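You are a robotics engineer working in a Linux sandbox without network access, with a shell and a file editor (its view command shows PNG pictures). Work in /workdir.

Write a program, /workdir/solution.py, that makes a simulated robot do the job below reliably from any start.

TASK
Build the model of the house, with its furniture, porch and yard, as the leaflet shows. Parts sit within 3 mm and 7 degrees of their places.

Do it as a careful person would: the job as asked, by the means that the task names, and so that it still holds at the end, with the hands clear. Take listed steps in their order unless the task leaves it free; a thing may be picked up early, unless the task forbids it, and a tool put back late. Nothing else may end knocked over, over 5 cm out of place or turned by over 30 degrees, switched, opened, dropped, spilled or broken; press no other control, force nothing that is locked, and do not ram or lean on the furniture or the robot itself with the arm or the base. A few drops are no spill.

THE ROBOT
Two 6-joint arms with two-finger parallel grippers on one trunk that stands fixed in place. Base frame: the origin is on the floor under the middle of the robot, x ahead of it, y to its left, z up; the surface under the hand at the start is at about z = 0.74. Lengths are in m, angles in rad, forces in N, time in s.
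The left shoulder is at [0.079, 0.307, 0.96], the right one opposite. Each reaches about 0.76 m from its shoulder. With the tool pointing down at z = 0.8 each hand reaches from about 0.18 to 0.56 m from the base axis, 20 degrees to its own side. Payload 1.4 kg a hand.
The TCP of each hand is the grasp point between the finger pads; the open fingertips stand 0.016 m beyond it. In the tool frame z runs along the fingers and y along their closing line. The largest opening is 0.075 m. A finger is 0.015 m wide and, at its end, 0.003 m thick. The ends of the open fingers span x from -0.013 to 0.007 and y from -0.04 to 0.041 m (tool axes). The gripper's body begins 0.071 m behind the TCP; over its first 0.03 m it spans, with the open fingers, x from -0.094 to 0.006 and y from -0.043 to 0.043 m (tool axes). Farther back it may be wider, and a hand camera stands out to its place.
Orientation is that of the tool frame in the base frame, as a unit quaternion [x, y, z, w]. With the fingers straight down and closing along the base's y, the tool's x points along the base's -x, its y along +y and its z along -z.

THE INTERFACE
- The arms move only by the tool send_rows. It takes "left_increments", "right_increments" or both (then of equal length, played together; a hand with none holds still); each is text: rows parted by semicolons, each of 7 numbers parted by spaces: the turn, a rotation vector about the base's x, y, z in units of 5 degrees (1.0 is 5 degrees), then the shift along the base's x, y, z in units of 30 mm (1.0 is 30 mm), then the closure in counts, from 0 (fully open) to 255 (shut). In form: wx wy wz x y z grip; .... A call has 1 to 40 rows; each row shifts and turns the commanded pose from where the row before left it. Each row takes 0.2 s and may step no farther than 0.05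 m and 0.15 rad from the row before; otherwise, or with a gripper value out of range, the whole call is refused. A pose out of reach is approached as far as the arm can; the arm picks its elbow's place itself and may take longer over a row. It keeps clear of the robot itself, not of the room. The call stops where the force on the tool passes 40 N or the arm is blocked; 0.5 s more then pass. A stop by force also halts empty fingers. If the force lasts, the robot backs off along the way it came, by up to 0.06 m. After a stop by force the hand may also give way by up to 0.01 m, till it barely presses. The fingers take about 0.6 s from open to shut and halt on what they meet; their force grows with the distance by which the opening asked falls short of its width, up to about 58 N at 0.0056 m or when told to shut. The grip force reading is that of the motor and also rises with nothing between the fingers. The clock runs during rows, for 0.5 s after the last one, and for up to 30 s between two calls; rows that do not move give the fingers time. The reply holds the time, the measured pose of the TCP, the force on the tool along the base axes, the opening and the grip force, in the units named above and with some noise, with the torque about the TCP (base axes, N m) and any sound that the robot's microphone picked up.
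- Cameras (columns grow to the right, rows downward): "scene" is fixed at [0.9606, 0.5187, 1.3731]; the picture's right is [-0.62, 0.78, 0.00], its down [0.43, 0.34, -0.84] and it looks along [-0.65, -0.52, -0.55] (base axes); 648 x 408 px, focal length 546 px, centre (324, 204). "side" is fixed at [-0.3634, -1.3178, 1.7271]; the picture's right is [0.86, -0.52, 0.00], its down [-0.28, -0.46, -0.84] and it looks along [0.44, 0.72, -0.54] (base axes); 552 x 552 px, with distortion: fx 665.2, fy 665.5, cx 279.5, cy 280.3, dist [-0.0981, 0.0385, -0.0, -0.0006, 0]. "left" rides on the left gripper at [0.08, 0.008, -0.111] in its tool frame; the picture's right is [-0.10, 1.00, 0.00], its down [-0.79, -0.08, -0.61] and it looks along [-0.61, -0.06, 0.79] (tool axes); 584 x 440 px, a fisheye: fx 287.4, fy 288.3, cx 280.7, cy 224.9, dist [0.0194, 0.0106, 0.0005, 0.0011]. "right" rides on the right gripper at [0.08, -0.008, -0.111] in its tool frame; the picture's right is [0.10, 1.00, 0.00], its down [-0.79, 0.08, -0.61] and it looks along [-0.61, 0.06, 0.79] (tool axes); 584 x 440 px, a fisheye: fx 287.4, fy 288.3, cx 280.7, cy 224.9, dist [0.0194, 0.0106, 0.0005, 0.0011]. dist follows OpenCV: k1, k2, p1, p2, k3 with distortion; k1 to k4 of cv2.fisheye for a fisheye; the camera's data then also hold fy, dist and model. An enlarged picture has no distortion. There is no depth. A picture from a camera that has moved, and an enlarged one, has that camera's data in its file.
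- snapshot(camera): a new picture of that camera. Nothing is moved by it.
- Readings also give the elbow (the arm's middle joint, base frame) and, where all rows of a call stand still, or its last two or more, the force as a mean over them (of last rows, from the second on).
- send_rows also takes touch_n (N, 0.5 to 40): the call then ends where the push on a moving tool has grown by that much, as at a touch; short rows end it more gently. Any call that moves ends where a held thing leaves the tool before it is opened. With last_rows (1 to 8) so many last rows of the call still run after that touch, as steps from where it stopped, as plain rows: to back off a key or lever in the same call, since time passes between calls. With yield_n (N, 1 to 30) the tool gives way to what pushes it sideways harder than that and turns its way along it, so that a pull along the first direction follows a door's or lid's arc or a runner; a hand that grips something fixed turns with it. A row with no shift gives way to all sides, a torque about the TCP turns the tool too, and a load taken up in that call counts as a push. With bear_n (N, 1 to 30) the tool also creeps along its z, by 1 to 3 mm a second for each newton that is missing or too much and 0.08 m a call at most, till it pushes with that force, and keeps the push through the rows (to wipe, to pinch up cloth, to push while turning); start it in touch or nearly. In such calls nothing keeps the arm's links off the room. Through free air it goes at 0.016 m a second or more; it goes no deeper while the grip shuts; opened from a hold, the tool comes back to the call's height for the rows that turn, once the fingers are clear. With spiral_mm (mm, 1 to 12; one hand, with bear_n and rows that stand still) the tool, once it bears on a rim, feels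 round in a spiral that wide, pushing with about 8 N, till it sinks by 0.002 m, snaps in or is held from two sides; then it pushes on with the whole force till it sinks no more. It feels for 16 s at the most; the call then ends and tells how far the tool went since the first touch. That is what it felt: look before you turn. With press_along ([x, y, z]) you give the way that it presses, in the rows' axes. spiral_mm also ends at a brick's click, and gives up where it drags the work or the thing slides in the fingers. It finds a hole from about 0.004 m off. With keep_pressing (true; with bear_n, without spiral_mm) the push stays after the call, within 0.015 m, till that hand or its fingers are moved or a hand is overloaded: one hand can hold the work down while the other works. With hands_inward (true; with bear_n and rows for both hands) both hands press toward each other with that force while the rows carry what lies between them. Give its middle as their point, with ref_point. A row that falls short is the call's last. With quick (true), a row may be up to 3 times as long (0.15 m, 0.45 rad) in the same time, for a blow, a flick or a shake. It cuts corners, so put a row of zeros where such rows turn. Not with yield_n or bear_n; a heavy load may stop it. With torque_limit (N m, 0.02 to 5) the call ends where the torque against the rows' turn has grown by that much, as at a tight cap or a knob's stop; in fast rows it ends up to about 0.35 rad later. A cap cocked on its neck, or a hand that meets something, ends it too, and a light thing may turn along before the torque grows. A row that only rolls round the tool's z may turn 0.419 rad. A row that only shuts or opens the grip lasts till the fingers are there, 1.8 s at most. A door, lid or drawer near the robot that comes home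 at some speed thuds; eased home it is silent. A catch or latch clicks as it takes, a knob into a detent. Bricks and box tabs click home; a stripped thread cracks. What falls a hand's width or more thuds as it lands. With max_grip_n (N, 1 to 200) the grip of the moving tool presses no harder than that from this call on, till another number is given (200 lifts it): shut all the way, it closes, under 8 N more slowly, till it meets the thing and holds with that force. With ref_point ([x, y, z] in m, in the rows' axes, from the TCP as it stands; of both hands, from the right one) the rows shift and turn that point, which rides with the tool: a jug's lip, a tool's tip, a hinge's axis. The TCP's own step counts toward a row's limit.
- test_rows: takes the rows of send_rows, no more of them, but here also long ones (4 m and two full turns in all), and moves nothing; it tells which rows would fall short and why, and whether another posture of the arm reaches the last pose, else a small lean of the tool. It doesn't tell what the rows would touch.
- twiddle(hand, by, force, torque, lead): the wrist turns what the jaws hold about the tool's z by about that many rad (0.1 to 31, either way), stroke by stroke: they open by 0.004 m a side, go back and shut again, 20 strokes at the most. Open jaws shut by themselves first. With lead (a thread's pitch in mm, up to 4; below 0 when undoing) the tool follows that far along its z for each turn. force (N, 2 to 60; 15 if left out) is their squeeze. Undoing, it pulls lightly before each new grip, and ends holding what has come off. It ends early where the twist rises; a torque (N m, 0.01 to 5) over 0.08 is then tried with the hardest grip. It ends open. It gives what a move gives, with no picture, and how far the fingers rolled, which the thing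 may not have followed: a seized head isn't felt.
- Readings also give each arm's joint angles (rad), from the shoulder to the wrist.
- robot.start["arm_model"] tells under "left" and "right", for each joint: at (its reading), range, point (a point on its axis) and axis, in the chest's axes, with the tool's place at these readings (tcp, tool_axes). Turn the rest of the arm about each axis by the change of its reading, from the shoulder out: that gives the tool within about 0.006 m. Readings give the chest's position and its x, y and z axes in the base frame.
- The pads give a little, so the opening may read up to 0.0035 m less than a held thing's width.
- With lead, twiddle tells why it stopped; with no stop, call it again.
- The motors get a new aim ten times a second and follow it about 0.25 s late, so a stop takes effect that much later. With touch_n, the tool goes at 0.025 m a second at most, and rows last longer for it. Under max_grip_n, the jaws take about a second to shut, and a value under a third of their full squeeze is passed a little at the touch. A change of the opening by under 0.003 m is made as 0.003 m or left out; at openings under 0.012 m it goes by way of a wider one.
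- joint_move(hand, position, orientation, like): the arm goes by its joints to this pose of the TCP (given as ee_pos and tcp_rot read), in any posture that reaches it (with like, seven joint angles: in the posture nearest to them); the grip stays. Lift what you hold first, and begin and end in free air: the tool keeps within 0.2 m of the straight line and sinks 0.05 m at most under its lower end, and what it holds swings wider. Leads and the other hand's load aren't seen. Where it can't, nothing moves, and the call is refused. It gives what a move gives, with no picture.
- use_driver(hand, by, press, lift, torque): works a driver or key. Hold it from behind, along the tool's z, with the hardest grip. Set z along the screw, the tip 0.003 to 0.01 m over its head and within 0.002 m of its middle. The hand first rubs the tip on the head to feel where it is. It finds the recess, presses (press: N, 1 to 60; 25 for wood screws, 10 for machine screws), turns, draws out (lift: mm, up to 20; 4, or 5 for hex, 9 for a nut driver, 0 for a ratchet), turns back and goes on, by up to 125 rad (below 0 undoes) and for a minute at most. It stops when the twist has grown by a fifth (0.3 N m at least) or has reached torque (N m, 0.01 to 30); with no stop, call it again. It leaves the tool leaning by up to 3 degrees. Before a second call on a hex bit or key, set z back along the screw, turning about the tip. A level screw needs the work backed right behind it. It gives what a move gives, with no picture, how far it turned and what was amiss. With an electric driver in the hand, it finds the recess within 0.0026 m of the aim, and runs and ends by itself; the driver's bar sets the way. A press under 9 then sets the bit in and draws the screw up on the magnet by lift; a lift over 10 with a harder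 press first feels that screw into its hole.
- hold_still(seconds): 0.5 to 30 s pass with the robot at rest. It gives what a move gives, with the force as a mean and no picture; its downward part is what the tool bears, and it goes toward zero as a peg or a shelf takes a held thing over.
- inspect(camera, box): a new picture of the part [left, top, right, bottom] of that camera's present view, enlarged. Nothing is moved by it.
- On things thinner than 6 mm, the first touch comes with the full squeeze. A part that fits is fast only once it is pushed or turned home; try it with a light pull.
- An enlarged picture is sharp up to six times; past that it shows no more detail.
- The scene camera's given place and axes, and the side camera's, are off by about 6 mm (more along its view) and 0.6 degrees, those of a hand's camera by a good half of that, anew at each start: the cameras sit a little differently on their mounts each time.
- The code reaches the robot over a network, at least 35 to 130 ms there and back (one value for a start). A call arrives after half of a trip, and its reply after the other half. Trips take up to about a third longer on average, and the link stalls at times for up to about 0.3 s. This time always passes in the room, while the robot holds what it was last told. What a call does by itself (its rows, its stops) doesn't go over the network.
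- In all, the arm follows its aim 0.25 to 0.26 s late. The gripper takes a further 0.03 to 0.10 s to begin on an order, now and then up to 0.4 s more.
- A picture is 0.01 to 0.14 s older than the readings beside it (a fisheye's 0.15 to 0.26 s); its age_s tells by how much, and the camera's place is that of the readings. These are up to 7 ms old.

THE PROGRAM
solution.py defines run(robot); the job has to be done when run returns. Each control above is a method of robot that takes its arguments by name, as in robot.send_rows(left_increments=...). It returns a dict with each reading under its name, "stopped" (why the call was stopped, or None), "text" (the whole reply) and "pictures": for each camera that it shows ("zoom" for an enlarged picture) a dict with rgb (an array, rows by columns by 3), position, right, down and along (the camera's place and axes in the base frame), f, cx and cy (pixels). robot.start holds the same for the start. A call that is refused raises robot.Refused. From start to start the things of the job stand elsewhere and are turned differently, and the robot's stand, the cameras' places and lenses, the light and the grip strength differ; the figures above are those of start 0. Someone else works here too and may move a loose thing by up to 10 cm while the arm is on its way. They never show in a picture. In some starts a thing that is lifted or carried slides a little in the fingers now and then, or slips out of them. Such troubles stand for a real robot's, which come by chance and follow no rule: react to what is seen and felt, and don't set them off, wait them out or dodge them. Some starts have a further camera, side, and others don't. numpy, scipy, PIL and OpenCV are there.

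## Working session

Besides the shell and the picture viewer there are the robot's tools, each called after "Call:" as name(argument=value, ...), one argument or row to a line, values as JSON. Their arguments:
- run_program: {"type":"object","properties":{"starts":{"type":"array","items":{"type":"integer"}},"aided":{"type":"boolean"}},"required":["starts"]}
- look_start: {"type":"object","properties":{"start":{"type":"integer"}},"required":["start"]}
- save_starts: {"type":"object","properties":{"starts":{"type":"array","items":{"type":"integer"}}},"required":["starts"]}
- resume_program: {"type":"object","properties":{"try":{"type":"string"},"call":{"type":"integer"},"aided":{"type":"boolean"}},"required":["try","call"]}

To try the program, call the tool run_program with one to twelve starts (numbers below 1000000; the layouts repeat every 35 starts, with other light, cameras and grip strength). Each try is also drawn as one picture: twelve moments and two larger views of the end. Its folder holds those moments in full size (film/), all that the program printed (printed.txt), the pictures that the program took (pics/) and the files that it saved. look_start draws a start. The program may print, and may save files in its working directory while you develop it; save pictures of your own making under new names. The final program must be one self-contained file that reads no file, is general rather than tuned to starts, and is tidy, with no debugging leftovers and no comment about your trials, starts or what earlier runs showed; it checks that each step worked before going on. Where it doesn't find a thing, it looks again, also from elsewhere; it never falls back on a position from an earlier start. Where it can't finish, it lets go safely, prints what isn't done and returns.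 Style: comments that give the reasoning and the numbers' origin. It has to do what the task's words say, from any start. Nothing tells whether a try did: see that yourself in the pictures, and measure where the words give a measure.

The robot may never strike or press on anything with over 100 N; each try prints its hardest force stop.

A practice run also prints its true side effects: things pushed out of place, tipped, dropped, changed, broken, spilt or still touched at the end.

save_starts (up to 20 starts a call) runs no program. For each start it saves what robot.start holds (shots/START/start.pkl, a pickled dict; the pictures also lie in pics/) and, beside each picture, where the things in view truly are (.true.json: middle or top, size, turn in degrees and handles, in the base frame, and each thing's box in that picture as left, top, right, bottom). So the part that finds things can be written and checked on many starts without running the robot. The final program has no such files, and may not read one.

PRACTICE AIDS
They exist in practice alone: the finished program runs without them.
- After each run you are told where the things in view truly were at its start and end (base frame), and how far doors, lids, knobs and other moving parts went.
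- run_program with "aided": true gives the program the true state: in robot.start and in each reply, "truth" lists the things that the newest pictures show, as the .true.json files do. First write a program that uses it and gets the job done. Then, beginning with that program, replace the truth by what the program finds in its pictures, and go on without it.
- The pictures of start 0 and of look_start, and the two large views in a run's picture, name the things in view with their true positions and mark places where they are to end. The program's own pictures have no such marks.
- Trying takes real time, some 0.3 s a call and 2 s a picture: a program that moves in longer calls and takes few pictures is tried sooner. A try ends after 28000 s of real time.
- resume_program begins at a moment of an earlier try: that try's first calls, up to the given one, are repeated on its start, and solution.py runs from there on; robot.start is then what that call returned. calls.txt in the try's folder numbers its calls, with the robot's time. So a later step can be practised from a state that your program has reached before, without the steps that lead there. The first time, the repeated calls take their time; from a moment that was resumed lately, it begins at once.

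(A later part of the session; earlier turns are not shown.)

```bash
cd /workdir/dev && wc -l *.py | head -60 && cat mk && cat c_arm.py
```

```text
   315 a_geom.py
   187 b_parts.py
    42 bm.py
    25 bm2.py
   342 c_arm.py
   265 d_fit.py
   214 e_find.py
     4 ed.py
   268 f_plan.py
   413 g_eyes.py
   416 h_build.py
    10 j1.py
    24 j2.py
    16 j3.py
    16 j4.py
    14 j5.py
    14 mv.py
     3 n.py
    61 ntools.py
    31 sf.py
     4 t1.py
     8 t2.py
     9 u1.py
    38 u2.py
    17 u3.py
    39 u4.py
    15 u5.py
    23 u6.py
     4 u7.py
    17 u8.py
    14 u9.py
     4 v1.py
    18 v2.py
    22 v3.py
    11 v4.py
     9 v5.py
    13 v6.py
    24 v7.py
    15 v8.py
    19 v9.py
    19 w1.py
     5 w2.py
    15 w3.py
    17 w4.py
    24 w5.py
     9 w6.py
     9 w7.py
    12 w8.py
     9 x1.py
    10 x2.py
    26 y1.py
    15 y2.py
    19 y3.py
    11 y4.py
    22 y5.py
    31 z_exp.py
   172 z_log.py
    20 z_run.py
  3448 total
#!/bin/sh
cd /workdir/dev; cat a_geom.py b_parts.py c_arm.py d_fit.py e_find.py f_plan.py g_eyes.py $(ls h_build.py 2>/dev/null) z_log.py ${1:-z_run.py} > ../solution.py; python3 -m pyflakes ../solution.py 2>/dev/null; python3 -c "exec(compile(open('../solution.py').read(),'s','exec'),{'__name__':'sol'})"


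# ----------------------------------------------------------------------------------------------
# The arms. Link lengths are those of robot.start["arm_model"]; the locked third joint is left out.
# ----------------------------------------------------------------------------------------------

SIDES = {'left': 1, 'right': -1}
DOWN = np.diag([-1.0, 1.0, -1.0])       # the tool pointing straight down
WRIST = np.array([-0.044, 0, -0.1663])  # where the last two axes meet, in the tool's frame
# The joints' ranges less 0.08 rad, since the controller cuts rows short 0.04 rad before the ends.
# The elbow also keeps 0.3 rad from straight (0.24), where the arm gets weak and unsteady.
LOWEST = np.array([-1.4, -1.45, 0.55, -1.45, 0.3, -1.98])
HIGHEST = np.array([1.9, 1.98, 2.85, 1.45, 2.84, 1.98])
LEVERS = np.array([0.45, 0.45, 0.35, 0.25, 0.2, 0.12])  # about how far the hand's parts go per radian
WIDEST = 0.075
PARKED = np.array([-0.6, -0.05, 1.85, 1.3, np.pi / 2, 0])  # an idle arm waits high up, out to its own side

# A finger's sections, measured with the other hand's camera: height above the TCP, front and back
# along the tool's x, and the outer face's distance from half the opening.
FINGER = np.array(((-15.2, 6.4, -4, 3), (-4, 7, -15, 5), (7, 7, -25, 6.8), (16, 7, -33, 9.3), (25, 7, -41, 13.3),
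                   (42, 7, -57, 20.4), (52, 7, -86.3, 24.5), (60, 7, -92, 24.5)))


def finger_ring(h, opening=0, count=2):
    """Points round a finger at height h. Its inner face leans by 3 degrees, so it pinches with its end."""
    front, back, outer = (np.interp(h, FINGER[:, 0], column) for column in FINGER.T[1:])
    return np.array([(x, opening / 2 + y, -h) for x in np.linspace(front, back, count) for y in (0.049 * (h + 16), outer)])


def finger_solids(opening, sections=len(FINGER)):
    return [Solid(np.vstack([finger_ring(h, opening) for h in pair]) * (1, side, 1))
            for side in (-1, 1) for pair in itertools.pairwise(FINGER[:sections, 0])]


RAIL = Shape([box((-100, 7), 124, (-92, -56))])


@functools.cache
def hand_shape(opening):
    """Fingers (opening in mm), rail, wrist, and the camera on its stalk."""
    return Shape(finger_solids(opening) + RAIL.solids + [lathe(((58, -92), (66, -220)), None, (-44, 0), 8),
                                                         box((-15, 80), 24, (-131, -117)), box((68, 94), 40, (-125, -99))])


def hand_balls():
    """The hand as balls (x, y, z, radius, side of the finger), with more margin away from the tips."""
    balls = [(x, y * side, z, 1 + 0.04 * (h + 15), side) for side in (-1, 1)
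             for h, count in ((-15.2, 3), (-10, 4), (-4, 5), (2, 5), (9, 5), (17, 5), (27, 5), (39, 6), (52, 7))
             for x, y, z in finger_ring(h, 0, count)]
    balls += [(x, y, -77, 20, 0) for x in (-86, -60, -34, -8) for y in (-50, -25, 0, 25, 50)]
    balls += [(-44, 0, z, 38, 0) for z in (-110, -140, -170, -200)]
    balls += [(x, 0, -123, 15, 0) for x in (5, 25, 45, 62)] + [(80, 0, -111, 25, 0)]
    balls = np.array(balls)
    return balls[:, :3] * MM, balls[:, 3] * MM, balls[:, 4:] * Y / 2


HAND_POINTS, HAND_RADII, HAND_SLIDES = hand_balls()


def hand_points(opening):
    return HAND_POINTS + HAND_SLIDES * np.asarray(opening)[..., None, None]


# The upper arm, forearm and wrist link in their joints' frames, as shapes and as rows of balls.
LINK_SHAPES = [Shape([box(*spans)]) for spans in ((70, 80, (-40, 300)), ((-40, 285), 76, (-35, 95)), (80, 80, (-110, 35)))]
LINK_POINTS = [np.linspace(a, b, n) * MM for a, b, n in (((0, 0, 130), (0, 0, 264), 3), ((30, 0, 55), (245, 0, 55), 5),
                                                         ((0, 0, -20), (0, 0, -74), 2))]
LINK_RADIUS = 0.055
# The robot's own platform, shoulders and mast.
TRUNK = [Body(Shape([solid]), np.eye(4)) for solid in (
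    box((-200, 156), 960, (700, 855)), *(lathe(((122, 850), (122, 1010)), None, (60, y), 12) for y in (-300, 300)),
    lathe(((90, 850), (90, 1600)), None, (-35, 0), 8))]


class Keepout(Body):
    """A part of the robot where its controller believes it to be, which can be centimetres off the truth."""
    MARGIN = 9 * MM  # what the controller keeps clear, as test_rows tells


def link_frames(side, q, stretch=np.zeros(3)):
    """The frames of the six joints and of the tool."""
    q, s = np.moveaxis(q, -1, 0), np.moveaxis(stretch, -1, 0)[..., None]
    steps = ((2, -side * q[0], (0.06, 0.3 * side, 0.96)),
             (1, q[1], 0.02 * X + s[0] * Y),
             (1, q[2] - np.pi / 2, (0.264 + s[1]) * Z),
             (1, q[3] - np.pi / 2, (0.245 + s[2]) * X + 0.06 * Z),
             (0, side * (q[4] - np.pi / 2), -0.074 * Z),
             (2, side * q[5], (0, 0, 0)))
    frames = list(itertools.accumulate((pose(about(axis, radians), shift) for axis, radians, shift in steps), np.matmul))
    return frames + [frames[-1] @ pose(DOWN, -DOWN @ WRIST)]


def joints_for(side, T):
    """Joint angles for a tool pose. Out of reach, the elbow's angle comes out below its range."""
    x, y, z = np.moveaxis(apply(T, WRIST) - (0.06, 0.3 * side, 0.96), -1, 0)
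    azimuth = np.arctan2(y, x)
    M = about(2, -azimuth) @ T[..., :3, :3] @ DOWN
    pitch, roll = np.arctan2(M[..., 0, 2], M[..., 2, 2]), np.arctan2(M[..., 1, 0], M[..., 1, 1])
    swing = -np.arcsin(np.clip(M[..., 1, 2], -1, 1))
    r, z = np.hypot(x, y) - 0.02 + 0.074 * np.sin(pitch), z + 0.074 * np.cos(pitch)
    upper, fore = 0.264, np.hypot(0.245, 0.06)
    bend = np.arccos(np.clip((r * r + z * z - upper ** 2 - fore ** 2) / (2 * upper * fore), -1, 1))
    shoulder = np.arctan2(r, z) - np.arctan2(fore * np.sin(bend), upper + fore * np.cos(bend))
    elbow = bend + np.arctan2(0.06, 0.245)
    return np.stack([-side * azimuth, shoulder, elbow, pitch + np.pi - shoulder - elbow,
                     side * swing + np.pi / 2, side * roll], -1)


def slack(q):
    """How far (rad) the nearest joint is from the end of its range; negative beyond it."""
    return np.minimum(q - LOWEST, HIGHEST - q).min(-1)


def read_tool(reply, name):
    return pose(Rotation.from_quat(reply[name + '_tcp_rot']).as_matrix(), reply[name + '_ee_pos'])


def read_joints(reply, name):
    """The joint angles come rounded to 1 mrad; the TCP's place, good to 0.1 mm, sharpens them."""
    q = np.delete(reply[name + '_joint angles'], 2)
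    tools = link_frames(SIDES[name], q + np.vstack([np.zeros(6), 1e-5 * np.eye(6)]))[-1]
    weights = 1 / six(0.035, 0.06)
    J = difference(tools[1:], tools[0]).T / 1e-5 * weights[:, None]
    return q + np.linalg.solve(J.T @ J + np.eye(6) / 0.3e-3 ** 2, J.T @ (difference(read_tool(reply, name), tools[0]) * weights))


def camera_pose(picture):
    u, _, v = np.linalg.svd(np.c_[picture['right'], picture['down'], picture['along']])
    return pose(u @ v, picture['position'])


class Calibration:
    """Where a hand's camera truly is for given joint readings: a Kalman filter fed by the pictures.

    The unknowns: the stand of the arm, the joints' zeros, their sag under the arm's weight, their
    play, three link lengths, the camera's mount, and a drift that is forgotten as the joints move.
    """
    STAND, ZERO, SAG, PLAY, LINKS, MOUNT, DRIFT = (slice(a, b) for a, b in itertools.pairwise((0, 6, 12, 18, 24, 27, 33, 39)))
    WANDER = 0.08 * DEG
    NOISE = spread(0.03, 0.12)

    def __init__(self, side, mount, q):
        self.side, self.mount, self.q = side, mount, q
        self.state, self.play = np.zeros(39), np.zeros(6)
        self.covariance = np.diag(np.r_[
            six((1.2, 1.2, 2), (25, 25, 8)), np.full(6, 2.0) * DEG, np.r_[0, 0.1, 0.15, 0.8, 0.8, 0] * DEG,
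            np.full(6, 0.08) * DEG, np.full(3, 1.5) * MM, six(0.5, 3.5), np.full(6, self.WANDER)] ** 2)

    def follow(self, q):
        """Take note of a new reading."""
        step = q - self.q
        self.play = np.clip(self.play + step / (0.12 * DEG), -1, 1)
        keep = np.ones(39)
        keep[self.DRIFT] = np.exp(-np.abs(step) / 0.05 - length(step) / 0.5 - 0.02)
        self.state *= keep
        self.covariance = self.covariance * np.outer(keep, keep) + np.diag((1 - keep ** 2) * self.WANDER ** 2)
        self.q = q

    def weights(self, q):
        """The torque (N m) of the links' weight at each joint, with guessed masses: only its course matters."""
        frames = link_frames(self.side, q)
        masses = ((1.0, (0, 0, 0.13)), (1.0, (0.12, 0, 0.05)), (0.45, (0, 0, -0.05)), (0.4, (0, 0, -0.02)), (0.7, (0, 0, -0.08)))
        loads = [(mass, apply(frame, centre)) for (mass, centre), frame in zip(masses, frames[1:6])]
        torques = np.zeros(q.shape)
        for j in range(1, 5):
            axis = frames[j][..., :3, 1] if j < 4 else frames[j][..., :3, 0] * self.side
            arm = sum(mass * (centre - frames[j][..., :3, 3]) for mass, centre in loads[j - 1:])
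            torques[..., j] = 9.81 * (arm[..., 0] * axis[..., 1] - arm[..., 1] * axis[..., 0])
        return torques

    def frames(self, q, s):
        """The true frames of the links and, last, of the camera, were the unknowns s."""
        true = q + s[..., self.ZERO] + s[..., self.SAG] * self.weights(q) + s[..., self.PLAY] * self.play + s[..., self.DRIFT]
        shoulder = at(60, 300 * self.side, 960)
        stand = nudged(shoulder, s[..., self.STAND]) @ inv(shoulder)
        frames = link_frames(self.side, true, s[..., self.LINKS])
        return [stand @ frame for frame in (*frames[1:4], frames[-1] @ (self.mount @ nudged(np.eye(4), s[..., self.MOUNT])))]

    def predict(self):
        """The camera's pose now, its covariance, and its derivatives by the unknowns."""
        poses = self.frames(self.q, self.state + np.vstack([np.zeros(39), 1e-5 * np.eye(39)]))[-1]
        J = difference(poses[1:], poses[0]).T / 1e-5
        return poses[0], J @ self.covariance @ J.T + self.NOISE, J

    def learn(self, seen, covariance):
        """Take over the pose and covariance that a fit made of the prediction."""
        T, expected, J = self.predict()
        gain = self.covariance @ J.T @ np.linalg.inv(expected)
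        self.state += gain @ difference(seen, T)
        self.covariance -= gain @ (expected - covariance) @ gain.T
        self.covariance = (self.covariance + self.covariance.T) / 2


class Arm:
    """One arm: where it truly is, what it holds, and how it is moved."""
    # About how far (rad) each joint stays behind its command by friction, seen in slow sweeps.
    DEAD_BAND = np.array([1.5, 5.5, 3, 4.5, 3.5, 3]) * 1e-3
    EMPTY = 1.5 * MM  # the thinnest part has 5 mm, and the pads give by 3.5 mm at most

    def __init__(self, robot, name):
        self.robot, self.name, self.side = robot, name, SIDES[name]
        self.q = self.aim = read_joints(robot.start, name)
        self.grip, self.load, self.other, self.trend = 0, None, None, np.zeros(6)
        self.hand = Body(None, None)
        self.trail = [self.q]  # the corners of its last ways
        self.wary = 0  # a further margin, after the controller has cut a move short
        self.forget()
        self.take_reading(robot.start)

    def forget(self):
        """Back to what the robot says of itself."""
        mount = inv(read_tool(self.robot.start, self.name)) @ camera_pose(self.robot.start['pictures'][self.name])
        self.calibration, self.hand.local = Calibration(self.side, mount, self.q), inv(mount)
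        self.update()

    def take_reading(self, reply):
        self.q, self.opening = read_joints(reply, self.name), reply[self.name + '_opening']
        self.calibration.follow(self.q)
        self.hand.shape = hand_shape(round(self.opening / MM))
        self.update()

    def update(self):
        """A new body for the camera, so that older pictures keep the pose they were taken from."""
        *links, camera = self.calibration.frames(self.q, self.calibration.state)
        self.hand.parent = self.camera = Body(None, camera)
        self.links = [Body(shape, T) for shape, T in zip(LINK_SHAPES, links)]

    @property
    def parked(self):
        return np.allclose(self.q, PARKED, atol=0.06)

    @property
    def cargo(self):
        """Points all over what it holds, in the tool's frame."""
        return apply(self.load.local, self.load.shape.skin(8 * MM)) if self.load else None

    def cameras(self, q):
        """The true pose of the camera at these readings."""
        return self.calibration.frames(q, self.calibration.state)[-1]

    def tool(self, q):
        return self.cameras(q) @ self.hand.local

    def joints(self, T, rounds=3):
        """The readings at which the tool truly stands at T."""
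        q = joints_for(self.side, T)
        for _ in range(rounds):
            q = joints_for(self.side, link_frames(self.side, q)[-1] @ inv(self.tool(q)) @ T)
        return q

    def bodies(self, q=None, opening=None):
        """The links and the hand, as they are or as they would be; truly, and then by the readings."""
        q, opening = (self.q, self.opening) if q is None else (q, opening)
        shapes = [*LINK_SHAPES, hand_shape(round(min(opening, WIDEST) / MM))]
        *links, camera = self.calibration.frames(q, self.calibration.state)
        read = link_frames(self.side, q)
        return [*map(Body, shapes, [*links, camera @ self.hand.local]), *map(Keepout, shapes, [*read[1:4], read[-1]])]

    def clearances(self, q, opening, obstacles, load=None):
        """How far the arm and a load (points in the tool's frame) stay from the obstacles, and from what the controller guards."""
        *links, camera = self.calibration.frames(q, self.calibration.state)
        tool, read, hand = camera @ self.hand.local, link_frames(self.side, q), hand_points(opening)
        guarded = [body for body in obstacles if isinstance(body, Keepout)]
        real = [body for body in obstacles if not isinstance(body, Keepout)]

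        def balls(frames):
            return np.concatenate([apply(T, points) for T, points in zip(frames, LINK_POINTS)], 1)

        truly = [(apply(tool, hand), HAND_RADII, real + TRUNK), (balls(links), LINK_RADIUS, real)]
        truly += [] if load is None else [(apply(tool, load), 0, real + TRUNK)]
        believed = [(apply(read[-1], hand), HAND_RADII + Keepout.MARGIN, guarded + TRUNK),
                    (balls(read[1:4]), LINK_RADIUS + Keepout.MARGIN, guarded + TRUNK[-1:])]
        return np.stack([np.min([gaps(*check, 0.04).min(1) for check in checks], 0) for checks in (truly, believed)], -1) - (0, self.wary)

    def clearance(self, *arguments):
        return self.clearances(*arguments).min(1)

    def send(self, aims, rest=1, **options):
        """Lead the command through these joint angles, a row each, and then rest some rows."""
        tools = link_frames(self.side, np.vstack([self.aim, *aims] + [aims[-1]] * rest))[-1]
        rows = [' '.join(f'{v:.5f}' for v in step) + f' {self.grip}' for step in difference(tools[1:], tools[:-1]) / six(5, 30)]
        for step in np.diff([self.aim, *aims], axis=0):
            self.trend = np.clip(self.trend + step / self.DEAD_BAND, -1, 1)
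        self.aim = aims[-1]
        for start in range(0, len(rows), 40):
            try:
                reply = self.robot.send_rows(**{self.name + '_increments': ';'.join(rows[start:start + 40])}, **options)
                self.take_reading(reply)
                self.other.take_reading(reply)
                reason = reply['stopped'] or 'out of reach' in reply['text'] and 'a pose was out of reach'
                self.wary = min(self.wary + 6 * MM * ('would meet' in reply['text']), 18 * MM)
            except self.robot.Refused as refusal:
                reason = refusal
            if reason or self.load and self.opening < self.EMPTY:
                # After a stop, or a row that fell short, the command is back where the arm is.
                self.aim, self.trend = self.q, np.zeros(6)
                raise Stopped(self, reason or 'its fingers are empty')

    def follow(self, path, speed=0.04):
        """Go along a line of joint readings, at speed metres a row, setting off and arriving gently.

        The command keeps its lead over the readings. Friction's share of that flips where a joint
        turns back by more than the 2 mrad that it scatters anyway.
        """
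        steps = np.diff([self.q, *path], axis=0)
        headings = list(itertools.accumulate(steps / 1e-3, lambda heading, step: np.clip(heading + step, -1, 1), initial=self.trend))
        path = np.vstack([self.q, path]) + self.aim - self.q + self.DEAD_BAND * (headings - self.trend)
        legs = np.diff(path, axis=0)
        # A row may turn the tool by 0.15 rad at most. Very short rows get lost, so a short move is one row.
        rows = np.r_[0, np.cumsum(np.maximum(np.abs(legs) @ LEVERS / speed, np.abs(legs).sum(1) / 0.14) + 1e-9)]
        count = int(np.ceil(rows[-1])) + 2 * (rows[-1] > 1)
        pace = np.minimum(1, np.minimum(np.arange(1, count + 1), np.arange(count, 0, -1)) / 2)
        marks = np.cumsum(pace) / pace.sum() * rows[-1]
        self.send(np.array([np.interp(marks, rows, column) for column in path.T]).T)

    def glide(self, goal, share=1.0):
        """Take the tool to goal, or this share of the way, in a straight line."""
        start = self.hand.T
        self.follow(self.joints(nudged(start, np.linspace(0, share, 9)[1:, None] * difference(goal, start))), 0.016)

    def miss(self, goal):
        """How far the fingertips and the load are from where goal has them. Height counts for less."""
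        points = np.vstack([Z * Kind.PINCH, *([apply(self.load.local, self.load.shape.corners)] if self.load else [])])
        return length((apply(self.hand.T, points) - apply(goal, points)) * (1, 1, 0.6)).max()

    def settle(self, goal, tolerance, tries=4):
        """Each move ends up to some millimetres off, by friction; make up for that by the readings."""
        for _ in range(tries):
            if self.miss(goal) > tolerance:
                self.glide(goal, 0.75)

    def set_opening(self, opening):
        """Takes effect with the next move."""
        self.grip = int(round(255 * (1 - min(opening, WIDEST) / WIDEST)))

    def open(self, opening):
        self.set_opening(opening)
        self.send([self.aim])

    def shut(self, force):
        self.grip = 255
        self.send([self.aim], rest=3, max_grip_n=force)
```

```bash
cd /workdir/dev && cat h_build.py
```

```text
# ----------------------------------------------------------------------------------------------
# Handling: taking a part and putting it down, each watched and checked.
# ----------------------------------------------------------------------------------------------

GRIP = 35           # N
HOVER = 4 * MM      # a part is lined up this far above each gate
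PECK = 5.5 * MM     # and then lowered this far past it; on the rim, these soft joints make about 4 N of that
ALIGNED = 1.1 * MM  # the holes leave 1.25 mm a side
CENTRED = 0.7 * MM  # about one small move in three ends this near its aim


def in_hand(part):
    """How a part may sit in the fingers: the pads fix it but for a slide and a turn between them."""
    return spread((0.8, 6, 0.8), (2.5, 0.5, 3), part.local[:3, 3] - Z * Kind.PINCH)


class Placing:
    """An arm, the part that it holds, and the seat and way round that this is to go into."""

    def __init__(self, arm, seat, turn):
        self.arm, self.part, self.seat, self.turn = arm, arm.load, seat, turn
        self.watchers, self.shift = [arm], np.eye(4)

    def tool(self, height):
        """The tool's pose that has the part this high over its seat."""
        return self.seat.above(height) @ self.shift @ self.turn @ inv(self.part.local)

    def errors(self):
        return self.part.corners - apply(self.seat.T @ self.shift @ self.turn, self.part.shape.corners)

    @property
    def height(self):
        return self.errors()[:, 2].max()

    @property
    def aside(self):
        return np.sqrt(np.mean(length(self.errors()[:, :2]) ** 2))


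class Handler(Scene):
    def roomiest(self, arm, tools, openings, obstacles):
        """The first of these openings that leaves the fingers 3 mm of room at the tool poses, or else the last."""
        q = arm.joints(np.array(tools))
        openings = np.minimum(openings, WIDEST)
        return next((opening for opening in openings if arm.clearance(q, opening, obstacles).min() > 3 * MM), openings[-1])

    def retreat(self, arm):
        """Draw the open fingers off what they are round, the way that gets them clearest."""
        start, obstacles = arm.hand.T, self.obstacles() + (arm.other.bodies() if arm.other.load else [])
        along = start[:3, 2]
        shifts = np.array([unit(-along + aside) * distance for distance in (0.045, 0.03, 0.02)
                           for aside in (0, 0.6 * Z, *np.outer((0.5, -0.5, 1.5, -1.5), start[:3, 0]))])
        q = arm.joints(shifted(start, shifts[:, None] * np.linspace(0.2, 1, 5)[:, None]))
        room = arm.clearance(q.reshape(-1, 6), arm.opening, obstacles).reshape(len(q), -1)
        worth = 3 * room.min(1) + room[:, -1].clip(None, 0.015) + 0.005 * (unit(shifts) @ -along) + slack(q).min(1).clip(None, 0)
        arm.glide(shifted(start, shifts[worth.argmax()]))

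    def release(self, arm):
        """Open as wide as there is room, so that the fingers leave without brushing the part."""
        obstacles = [thing for thing in self.obstacles(arm.load) if thing not in (TOP, self.tray, self.base)]
        obstacles += arm.other.bodies() if arm.other.load else []
        arm.load = None
        arm.open(self.roomiest(arm, [arm.hand.T], arm.opening + MM + LEAVE_GAP * np.array([3, 2, 1.5, 1]), obstacles))
        self.retreat(arm)

    def grasp(self, arm, part, grasp, width):
        """Shut the fingers on a part, wherever it stands, or in the other hand."""
        giver, planned = arm.other if arm.other.load is part else None, part.T
        arm.set_opening(width + TAKE_GAP)
        self.travel(arm, arm.joints(backed(planned @ grasp)))
        # It may have been moved while the arm was on its way. One view tells its height and lean
        # poorly, so those are held to what is known.
        doubt = in_hand(part) if giver else spread((0.5, 0.5, 2), (2, 2, 0.4), planned[:3, 3] - part.middle)
        if not self.measure(self.pictures(self.arms if giver else [arm], part.corners, 0.05), part, doubt, reach=4 * MM):
            part.shunned.append(grasp)
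            self.doubts |= {} if giver else {part: 1}
            raise Trouble(f'the {part.kind.name} does not show before the {arm.name} hand')
        if not giver and any(thing.near(part, 0.05) for thing in self.doubtful):
            raise Trouble(f'things are not as they were round the {part.kind.name}')
        goal = part.T @ grasp
        if np.isinf(rate(arm, goal[None, None], width + TAKE_GAP, self.obstacles(part), -0.04)):
            raise NoWay(f'the {part.kind.name} needs another grasp')
        arm.settle(backed(goal), 3 * MM, 1)
        arm.glide(backed(goal, 2 * MM))
        arm.settle(goal, 1.1 * MM)
        arm.shut(GRIP)
        # The pads give, so the opening reads a little short.
        if not -3.5 * MM < arm.opening - width < 2 * MM:
            part.shunned.append(grasp)
            self.doubts |= {} if giver else {part: 1}
            arm.open(max(width + TAKE_GAP, arm.opening + LEAVE_GAP))
            self.retreat(arm)
            raise Trouble(f'the fingers missed the {part.kind.name}')
        arm.load, part.squared = part, inv(grasp)
        part.attach(arm.hand)
        part.square()

    def take(self, arm, part, grasp, width):
        """Pick a part up, or take it from the other hand."""
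        self.grasp(arm, part, grasp, width)
        if arm.other.load is part:
            self.release(arm.other)
        else:
            arm.glide(shifted(arm.hand.T, Z * (part.kind.depth + 12 * MM)))

    def attend(self, placing, heights):
        """Bring the other hand's camera to bear on the seat, out of the way of the arm at these heights."""
        arm, seat = placing.arm, placing.seat
        swept = [body for h in heights for body in arm.bodies(arm.joints(placing.tool(h)), arm.opening + LEAVE_GAP)]
        if self.face([arm.other], seat.middle, [arm.camera.T], seat, swept):
            placing.watchers.append(arm.other)

    def watch(self, placing):
        """Measure the held part against its seat."""
        part, seat = placing.part, placing.seat
        views = self.pictures(placing.watchers, np.vstack([part.corners, seat.corners[seat.shape.corners[:, 2] <= 0]]))
        part.square()
        if not self.measure(views, part, in_hand(part), [seat.parent]):
            raise Trouble(f'the {part.kind.name} does not show in the {placing.arm.name} hand')
        if not self.doubts.keys().isdisjoint(seat.lineage()):
            raise Trouble(f'the place of the {part.kind.name} has moved')

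    def way_in(self, seat, part, gate):
        """The shift that gives a part room at a gate made by other parts, which stand as their play lets them."""
        neighbours = [thing for thing in self.things if thing.parent is seat.parent and thing is not part]
        if seat.kind is PORCH and gate:
            tops = [apply(inv(seat.T) @ thing.T, Z * COLUMN.shape.high[2]) for thing in neighbours if thing.kind is COLUMN]
            return pose(p=np.mean(tops, 0) * (1, 1, 0))
        shifts = lattice(np.linspace(-1.2, 1.2, 13), np.linspace(-1.2, 1.2, 13), 0)
        room = gaps(apply(seat.above(gate - 5 * MM) @ shifts, part.shape.skin(4 * MM)), 0, neighbours, 1.5 * MM).min(1)
        return shifts[(room - 0.1 * length(shifts[:, :3, 3])).argmax()]

    def thread(self, placing, gate):
        """Get the part through a gate. Each move ends about a millimetre off, so it may take some tries."""
        arm, inside = placing.arm, gate - PECK / 2
        for _ in range(8):
            self.watch(placing)
            if placing.height < inside:
                return
            far = arm.miss(placing.tool(gate + HOVER)) > 4 * ALIGNED
            arm.settle(placing.tool(gate + HOVER), ALIGNED, 5)
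            if not far:
                arm.glide(placing.tool(gate - PECK))
                if placing.height > inside:
                    arm.glide(placing.tool(gate + HOVER))
        raise Trouble(f'the {placing.part.kind.name} did not go in')

    def set_down(self, placing):
        """Centre the part just over its seat, let go, and see how it sits."""
        arm, part, seat = placing.arm, placing.part, placing.seat
        if seat in self.seats:
            # Half of the play of what it is on is made up for.
            placing.shift = pose(p=apply(inv(seat.T), seat.ideal[:3, 3]) * (0.5, 0.5, 0)) @ BIAS.get(seat.kind, np.eye(4))
        for tries in range(9):
            if placing.height < seat.kind.drop and (placing.aside < CENTRED or tries > 5 or seat not in self.seats):
                break
            arm.glide(placing.tool(0.5 * MM - 0.2 * MM * tries), 0.8 if tries else 1)
        if placing.height > seat.kind.drop + MM:
            raise Trouble(f'the {seat.kind.name} does not go down')
        self.place(part, part.T)
        self.release(arm)
        shown = self.measure(self.pictures(placing.watchers, part.corners), part, spread(2, 1.2), [seat.parent])
        self.place(part, part.T)
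        if not shown or not seat.holds(part):
            self.doubts[part] = 1

    def put(self, arm, seat, turn):
        """Bring the held part to a seat and into it, watched by both hands' cameras."""
        placing, part, kind = Placing(arm, seat, turn), arm.load, seat.kind
        # The house may be moved while the arm is on its way, so the part comes in above all of it if it can.
        near = seat.gates[0] + OVERHEAD
        skyline = max(thing.corners[:, 2].max() for thing in self.things if seat.lineage()[-1] in thing.lineage())
        tops = np.linspace(max(near, skyline - seat.T[2, 3] + kind.depth + 10 * MM), near, 5)
        costs = rate(arm, np.array([[placing.tool(top)] for top in tops]), arm.opening, self.obstacles(part), 0.05)
        top = tops[np.r_[np.isfinite(costs[:-1]), True].argmax()]
        self.travel(arm, arm.joints(placing.tool(top)))
        self.attend(placing, (top, near, 0))
        self.watch(placing)
        if any(thing.near(seat, 0.05) for thing in self.doubtful):
            raise Trouble(f'things are not as they were round the place of the {kind.name}')
        if np.isinf(put_costs(arm, seat, (turn @ inv(part.local))[None], np.array([arm.opening + MM]),
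                              self.obstacles(part), -0.04, kind.drop)[0, 0]):
            raise NoWay(f'the {kind.name} sits askew in the fingers')
        arm.settle(placing.tool(top), 3 * MM, 1)
        try:
            for number, gate in enumerate(seat.gates):
                placing.shift = self.way_in(seat, part, gate)
                # Between close neighbours the way down is made in short steps, each put right.
                for height in np.linspace(placing.height, gate + HOVER, 4 if number else 2)[1:]:
                    arm.glide(placing.tool(height))
                    arm.settle(placing.tool(height), 1.5 * ALIGNED, 1)
                    if placing.height > height + 6 * MM:
                        raise Trouble(f'the {kind.name} is caught on its way down')
                if gate:
                    self.thread(placing, gate)
                else:
                    self.watch(placing)
            self.set_down(placing)
        except Trouble as trouble:
            if arm.load and not isinstance(trouble, Stopped):
                arm.glide(shifted(arm.hand.T, Z * max(near - placing.height, 5 * MM)))
            raise

    def reseat(self, seat, part):
        """Move a part within the play of its seat, without lifting it."""
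        part.reseats += 1
        grasps, widths, costs = part.kind.grasps
        costs = np.array([take_costs(arm, part.kind, part.T, grasps, widths, self.obstacles(part)) + costs[:, None] for arm in self.arms])
        if np.isfinite(costs.min()):
            a, i, k = np.unravel_index(costs.argmin(), costs.shape)
            arm, turn = self.arms[a], seat.way_round(part)
            self.grasp(arm, part, part.kind.turns[k] @ grasps[i], widths[i])
            placing = Placing(arm, seat, turn)
            try:
                self.attend(placing, (0,))
                self.watch(placing)
                self.set_down(placing)
            finally:
                if arm.load:
                    self.place(part, part.T)
                    self.release(arm)


# ----------------------------------------------------------------------------------------------
# Building: one move at a time, each chosen from how things stand now.
# ----------------------------------------------------------------------------------------------

PATIENCE = 16  # troubles in a row, without a step gained, before the job is given up


class Builder(Handler):
    inspected = None  # how many steps were done when the house was last looked over

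    @property
    def held(self):
        return next((arm.load for arm in self.arms if arm.load), None)

    @property
    def done(self):
        """The parts of the steps that are done, from the first on."""
        return list(itertools.takewhile(bool, map(self.sitter, self.seats)))

    def spots(self, part, shunned=()):
        """Places to set a part down upright: free holders that fit it, and level room that no seat needs."""
        kind, others = part.kind, self.obstacles(part)
        spots = [Seat(kind, T, self.tray) for kinds, T in SLOTS if kind in kinds]
        spots = [spot for spot in spots if gaps(spot.corners + Z * kind.depth, 0, [o for o in others if o is not self.tray]).min() > 3 * MM]
        tops = [(self.base, 130, 100, 0), (self.tray, 175, 450, 0)]
        tops += [(floor, 66, 46, 11) for floor in self.done if floor.kind is FLOOR and floor is not part]
        for top, x, y, z in tops if kind.stands else ():
            local = at(RANDOM.uniform(-x, x, 2000), RANDOM.uniform(-y, y, 2000), z, RANDOM.uniform(0, 360, 2000)) @ kind.rests[0]
            local = local[(np.abs(apply(local, kind.shape.corners)[..., :2]) < (x * MM, y * MM)).all((1, 2))][:600]
            skin = apply(top.T @ local, kind.shape.skin(8 * MM))
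            holes = [seat for seat in self.seats if seat.parent is top and seat.local[2, 3] < (z + 1) * MM]
            free = ((gaps(skin + Z * 3 * MM, 0, [top]).min(1) > 2.5 * MM) & (gaps(skin, 0, holes).min(1) > 0)
                    & (gaps(skin, 0, [o for o in others if o not in (top, TOP, self.tray)]).min(1) > 6 * MM))
            spots += [Seat(kind, T, top, (0,)) for T in local[free][:60]]
        spots = [spot for spot in spots if not any(spot.near(place, 0.07) for place in shunned)]
        # Both hands reach best straight ahead of the robot.
        return sorted(spots, key=lambda spot: length(spot.middle[:2] - (0.36, 0)) + 0.15 * RANDOM.random())

    def above(self, body, lowest, highest):
        """The parts, other than those of finished steps, that a body would meet between these lifts."""
        swept = [Body(body.shape, shifted(body.T, Z * lift)) for lift in np.linspace(lowest, highest, 5)]
        return [part for part in self.parts[1:] if part in self.things and part not in (body, self.held, *self.done)
                and gaps(apply(part.T, part.shape.skin(4 * MM)), 0, swept).min() < -2.5 * MM]

    def uppermost(self, part):
        """The part itself if it can be lifted, or else the one that has to come off it first."""
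        def foot(body):
            return body.corners[:, 2].min()

        riders = [rider for rider in self.above(part, 6 * MM, 20 * MM) + self.riders(part) if foot(rider) > foot(part)]
        return self.uppermost(max(riders, key=foot)) if riders else part

    def plan(self, part, seat):
        """The next move toward a seat; with less room to spare if there is no other way."""
        for spare in (0.05, 0, -0.03):
            with contextlib.suppress(NoWay):
                return next_move(self.arms, part, seat, lambda: self.spots(part), self.obstacles(part), spare)
        return None

    def plan_aside(self, part, shunned=()):
        """The next move that gets a part out of the way."""
        for spot, spare in itertools.product(self.spots(part, shunned)[:25], (0.05, -0.03)):
            with contextlib.suppress(NoWay):
                return next_move(self.arms, part, spot, None, self.obstacles(part), spare)
        return None

    def perform(self, part, action, arm, *rest):
        if action == 'take':
            self.take(arm, part, *rest)
        elif action == 'put':
            self.put(arm, *rest)
        else:
            self.travel(arm, rest[0])
            self.take(rest[1], part, *rest[2:])

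    def advance(self, seat):
        """One move toward filling a seat: with its part, or with what is in the way of that."""
        loose = [part for part in self.parts[1:] if part in self.things and part not in self.done]
        fitting = [part for part in loose if part.kind is seat.kind]
        fitting.sort(key=lambda part: (part is not self.held, any(self.sitter(other) is part for other in self.seats),
                                       length(part.middle - seat.middle)))
        blockers = [part for part in self.above(seat, 0, seat.gates[0] + OVERHEAD) if part is not fitting[0]]
        for part in [] if blockers else fitting:
            if self.held is part or not self.held and self.uppermost(part) is part:
                move = self.plan(part, seat)
                if move:
                    return self.perform(part, *move)
        wanted = seat, fitting[0]
        neighbours = [part for part in loose if part not in fitting and any(part.near(place, place.shape.radius + 0.03) for place in wanted)]
        neighbours.sort(key=lambda part: min(length(part.middle - place.middle) for place in wanted))
        for part in [self.held] if self.held else map(self.uppermost, blockers + neighbours):
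            move = self.plan_aside(part, [place for place in wanted if place is not part])
            if move:
                return self.perform(part, *move)
        if not self.held:
            self.doubts[fitting[0]] = 1
        raise NoWay(f'no grasp brings the {seat.kind.name} to its place')

    def recover(self, arm):
        """After a stop: see whether the load is still there, and doubt all that the hand may have hit."""
        part, arm.load = arm.load, None
        arm.send([arm.aim], rest=3)
        if part and arm.opening > Arm.EMPTY:
            arm.load = part
        elif part:
            part.attach(None)
            part.lost = True
        tips = arm.hand.T[:3, 3]
        for thing in self.parts:
            if thing in self.things and thing is not self.held and gaps(tips[None], 0, [thing], 0.1)[0] < 0.04:
                self.doubts[thing] = 1

    def step(self):
        """Clear up a doubt, look for what is missing, or make a move. Says whether there is more to do."""
        done = self.done
        seat = self.seats[len(done)] if len(done) < len(self.seats) else None
        doubtful = [part for part in self.doubtful if part is not self.held]
        # A part that a later step needs may yet turn up; only the present step's can't be done without.
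        needed = self.base.lost or seat and all(part not in self.things or part in done for part in self.parts if part.kind is seat.kind)
        untrue = [(place, part) for place, part in zip(self.seats, done) if part.reseats < 3 and not place.true(part)]
        if doubtful:
            self.confirm(max(doubtful, key=lambda part: part.shape.radius))
        elif needed or any(part.searches < 2 for part in self.missing):
            self.seek()
            if self.missing:
                raise Trouble('not found: ' + ', '.join(part.kind.name for part in self.missing))
        elif untrue and not self.held:
            self.reseat(*untrue[0])
        elif self.inspected != len(done) and not self.held and (not seat or seat.kind in (FLOOR, ROOF)):
            # What the floor and the roof cover can't be put right afterwards.
            self.inspected = len(done)
            self.inspect()
        elif seat:
            self.advance(seat)
        else:
            return False
        return True

    def build(self):
        troubles, best, stopped = 0, 0, None
        for _ in range(30 * len(self.seats)):
            try:
                if stopped:
                    self.recover(stopped)
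                    stopped = None
                if not self.step():
                    return
            except Trouble as trouble:
                print(f'Step {len(self.done) + 1}: {trouble}.')
                troubles, stopped = troubles + 1, getattr(trouble, 'arm', None)
            if len(self.done) > best:
                troubles, best = 0, len(self.done)
                for arm in self.arms:
                    arm.wary = 0
            if troubles > PATIENCE:
                return

    def finish(self):
        """Set down what is still held, and take the hands away."""
        for _ in range(3):
            with contextlib.suppress(Trouble):
                move = self.held and self.plan_aside(self.held)
                if move:
                    self.perform(self.held, *move)
        for arm in self.arms:
            with contextlib.suppress(Trouble):
                if arm.load:
                    # With no place for it, it is lowered till it is just clear of what is under it.
                    drops = np.arange(0, 0.3, 0.004)
                    q = arm.joints(shifted(arm.hand.T, -drops[:, None] * Z))
                    free = (slack(q) > 0) & (arm.clearance(q, arm.opening, self.obstacles(arm.load), arm.cargo) > 0)
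                    arm.follow(q[:max(1, free.argmin())], 0.016)
                    self.release(arm)
                self.park(arm)


def run(robot):
    builder = Builder(robot)
    for _ in range(4):
        try:
            builder.survey()
        except Trouble as trouble:
            print(f'Looking round: {trouble}.')
            builder.finish()
            builder.forget()
        else:
            builder.build()
            break
    builder.finish()
    undone = [seat.kind.name for seat in builder.seats if not builder.sitter(seat)]
    print('Not in place: ' + ', '.join(undone) + '.' if undone else 'The house is built.')
```

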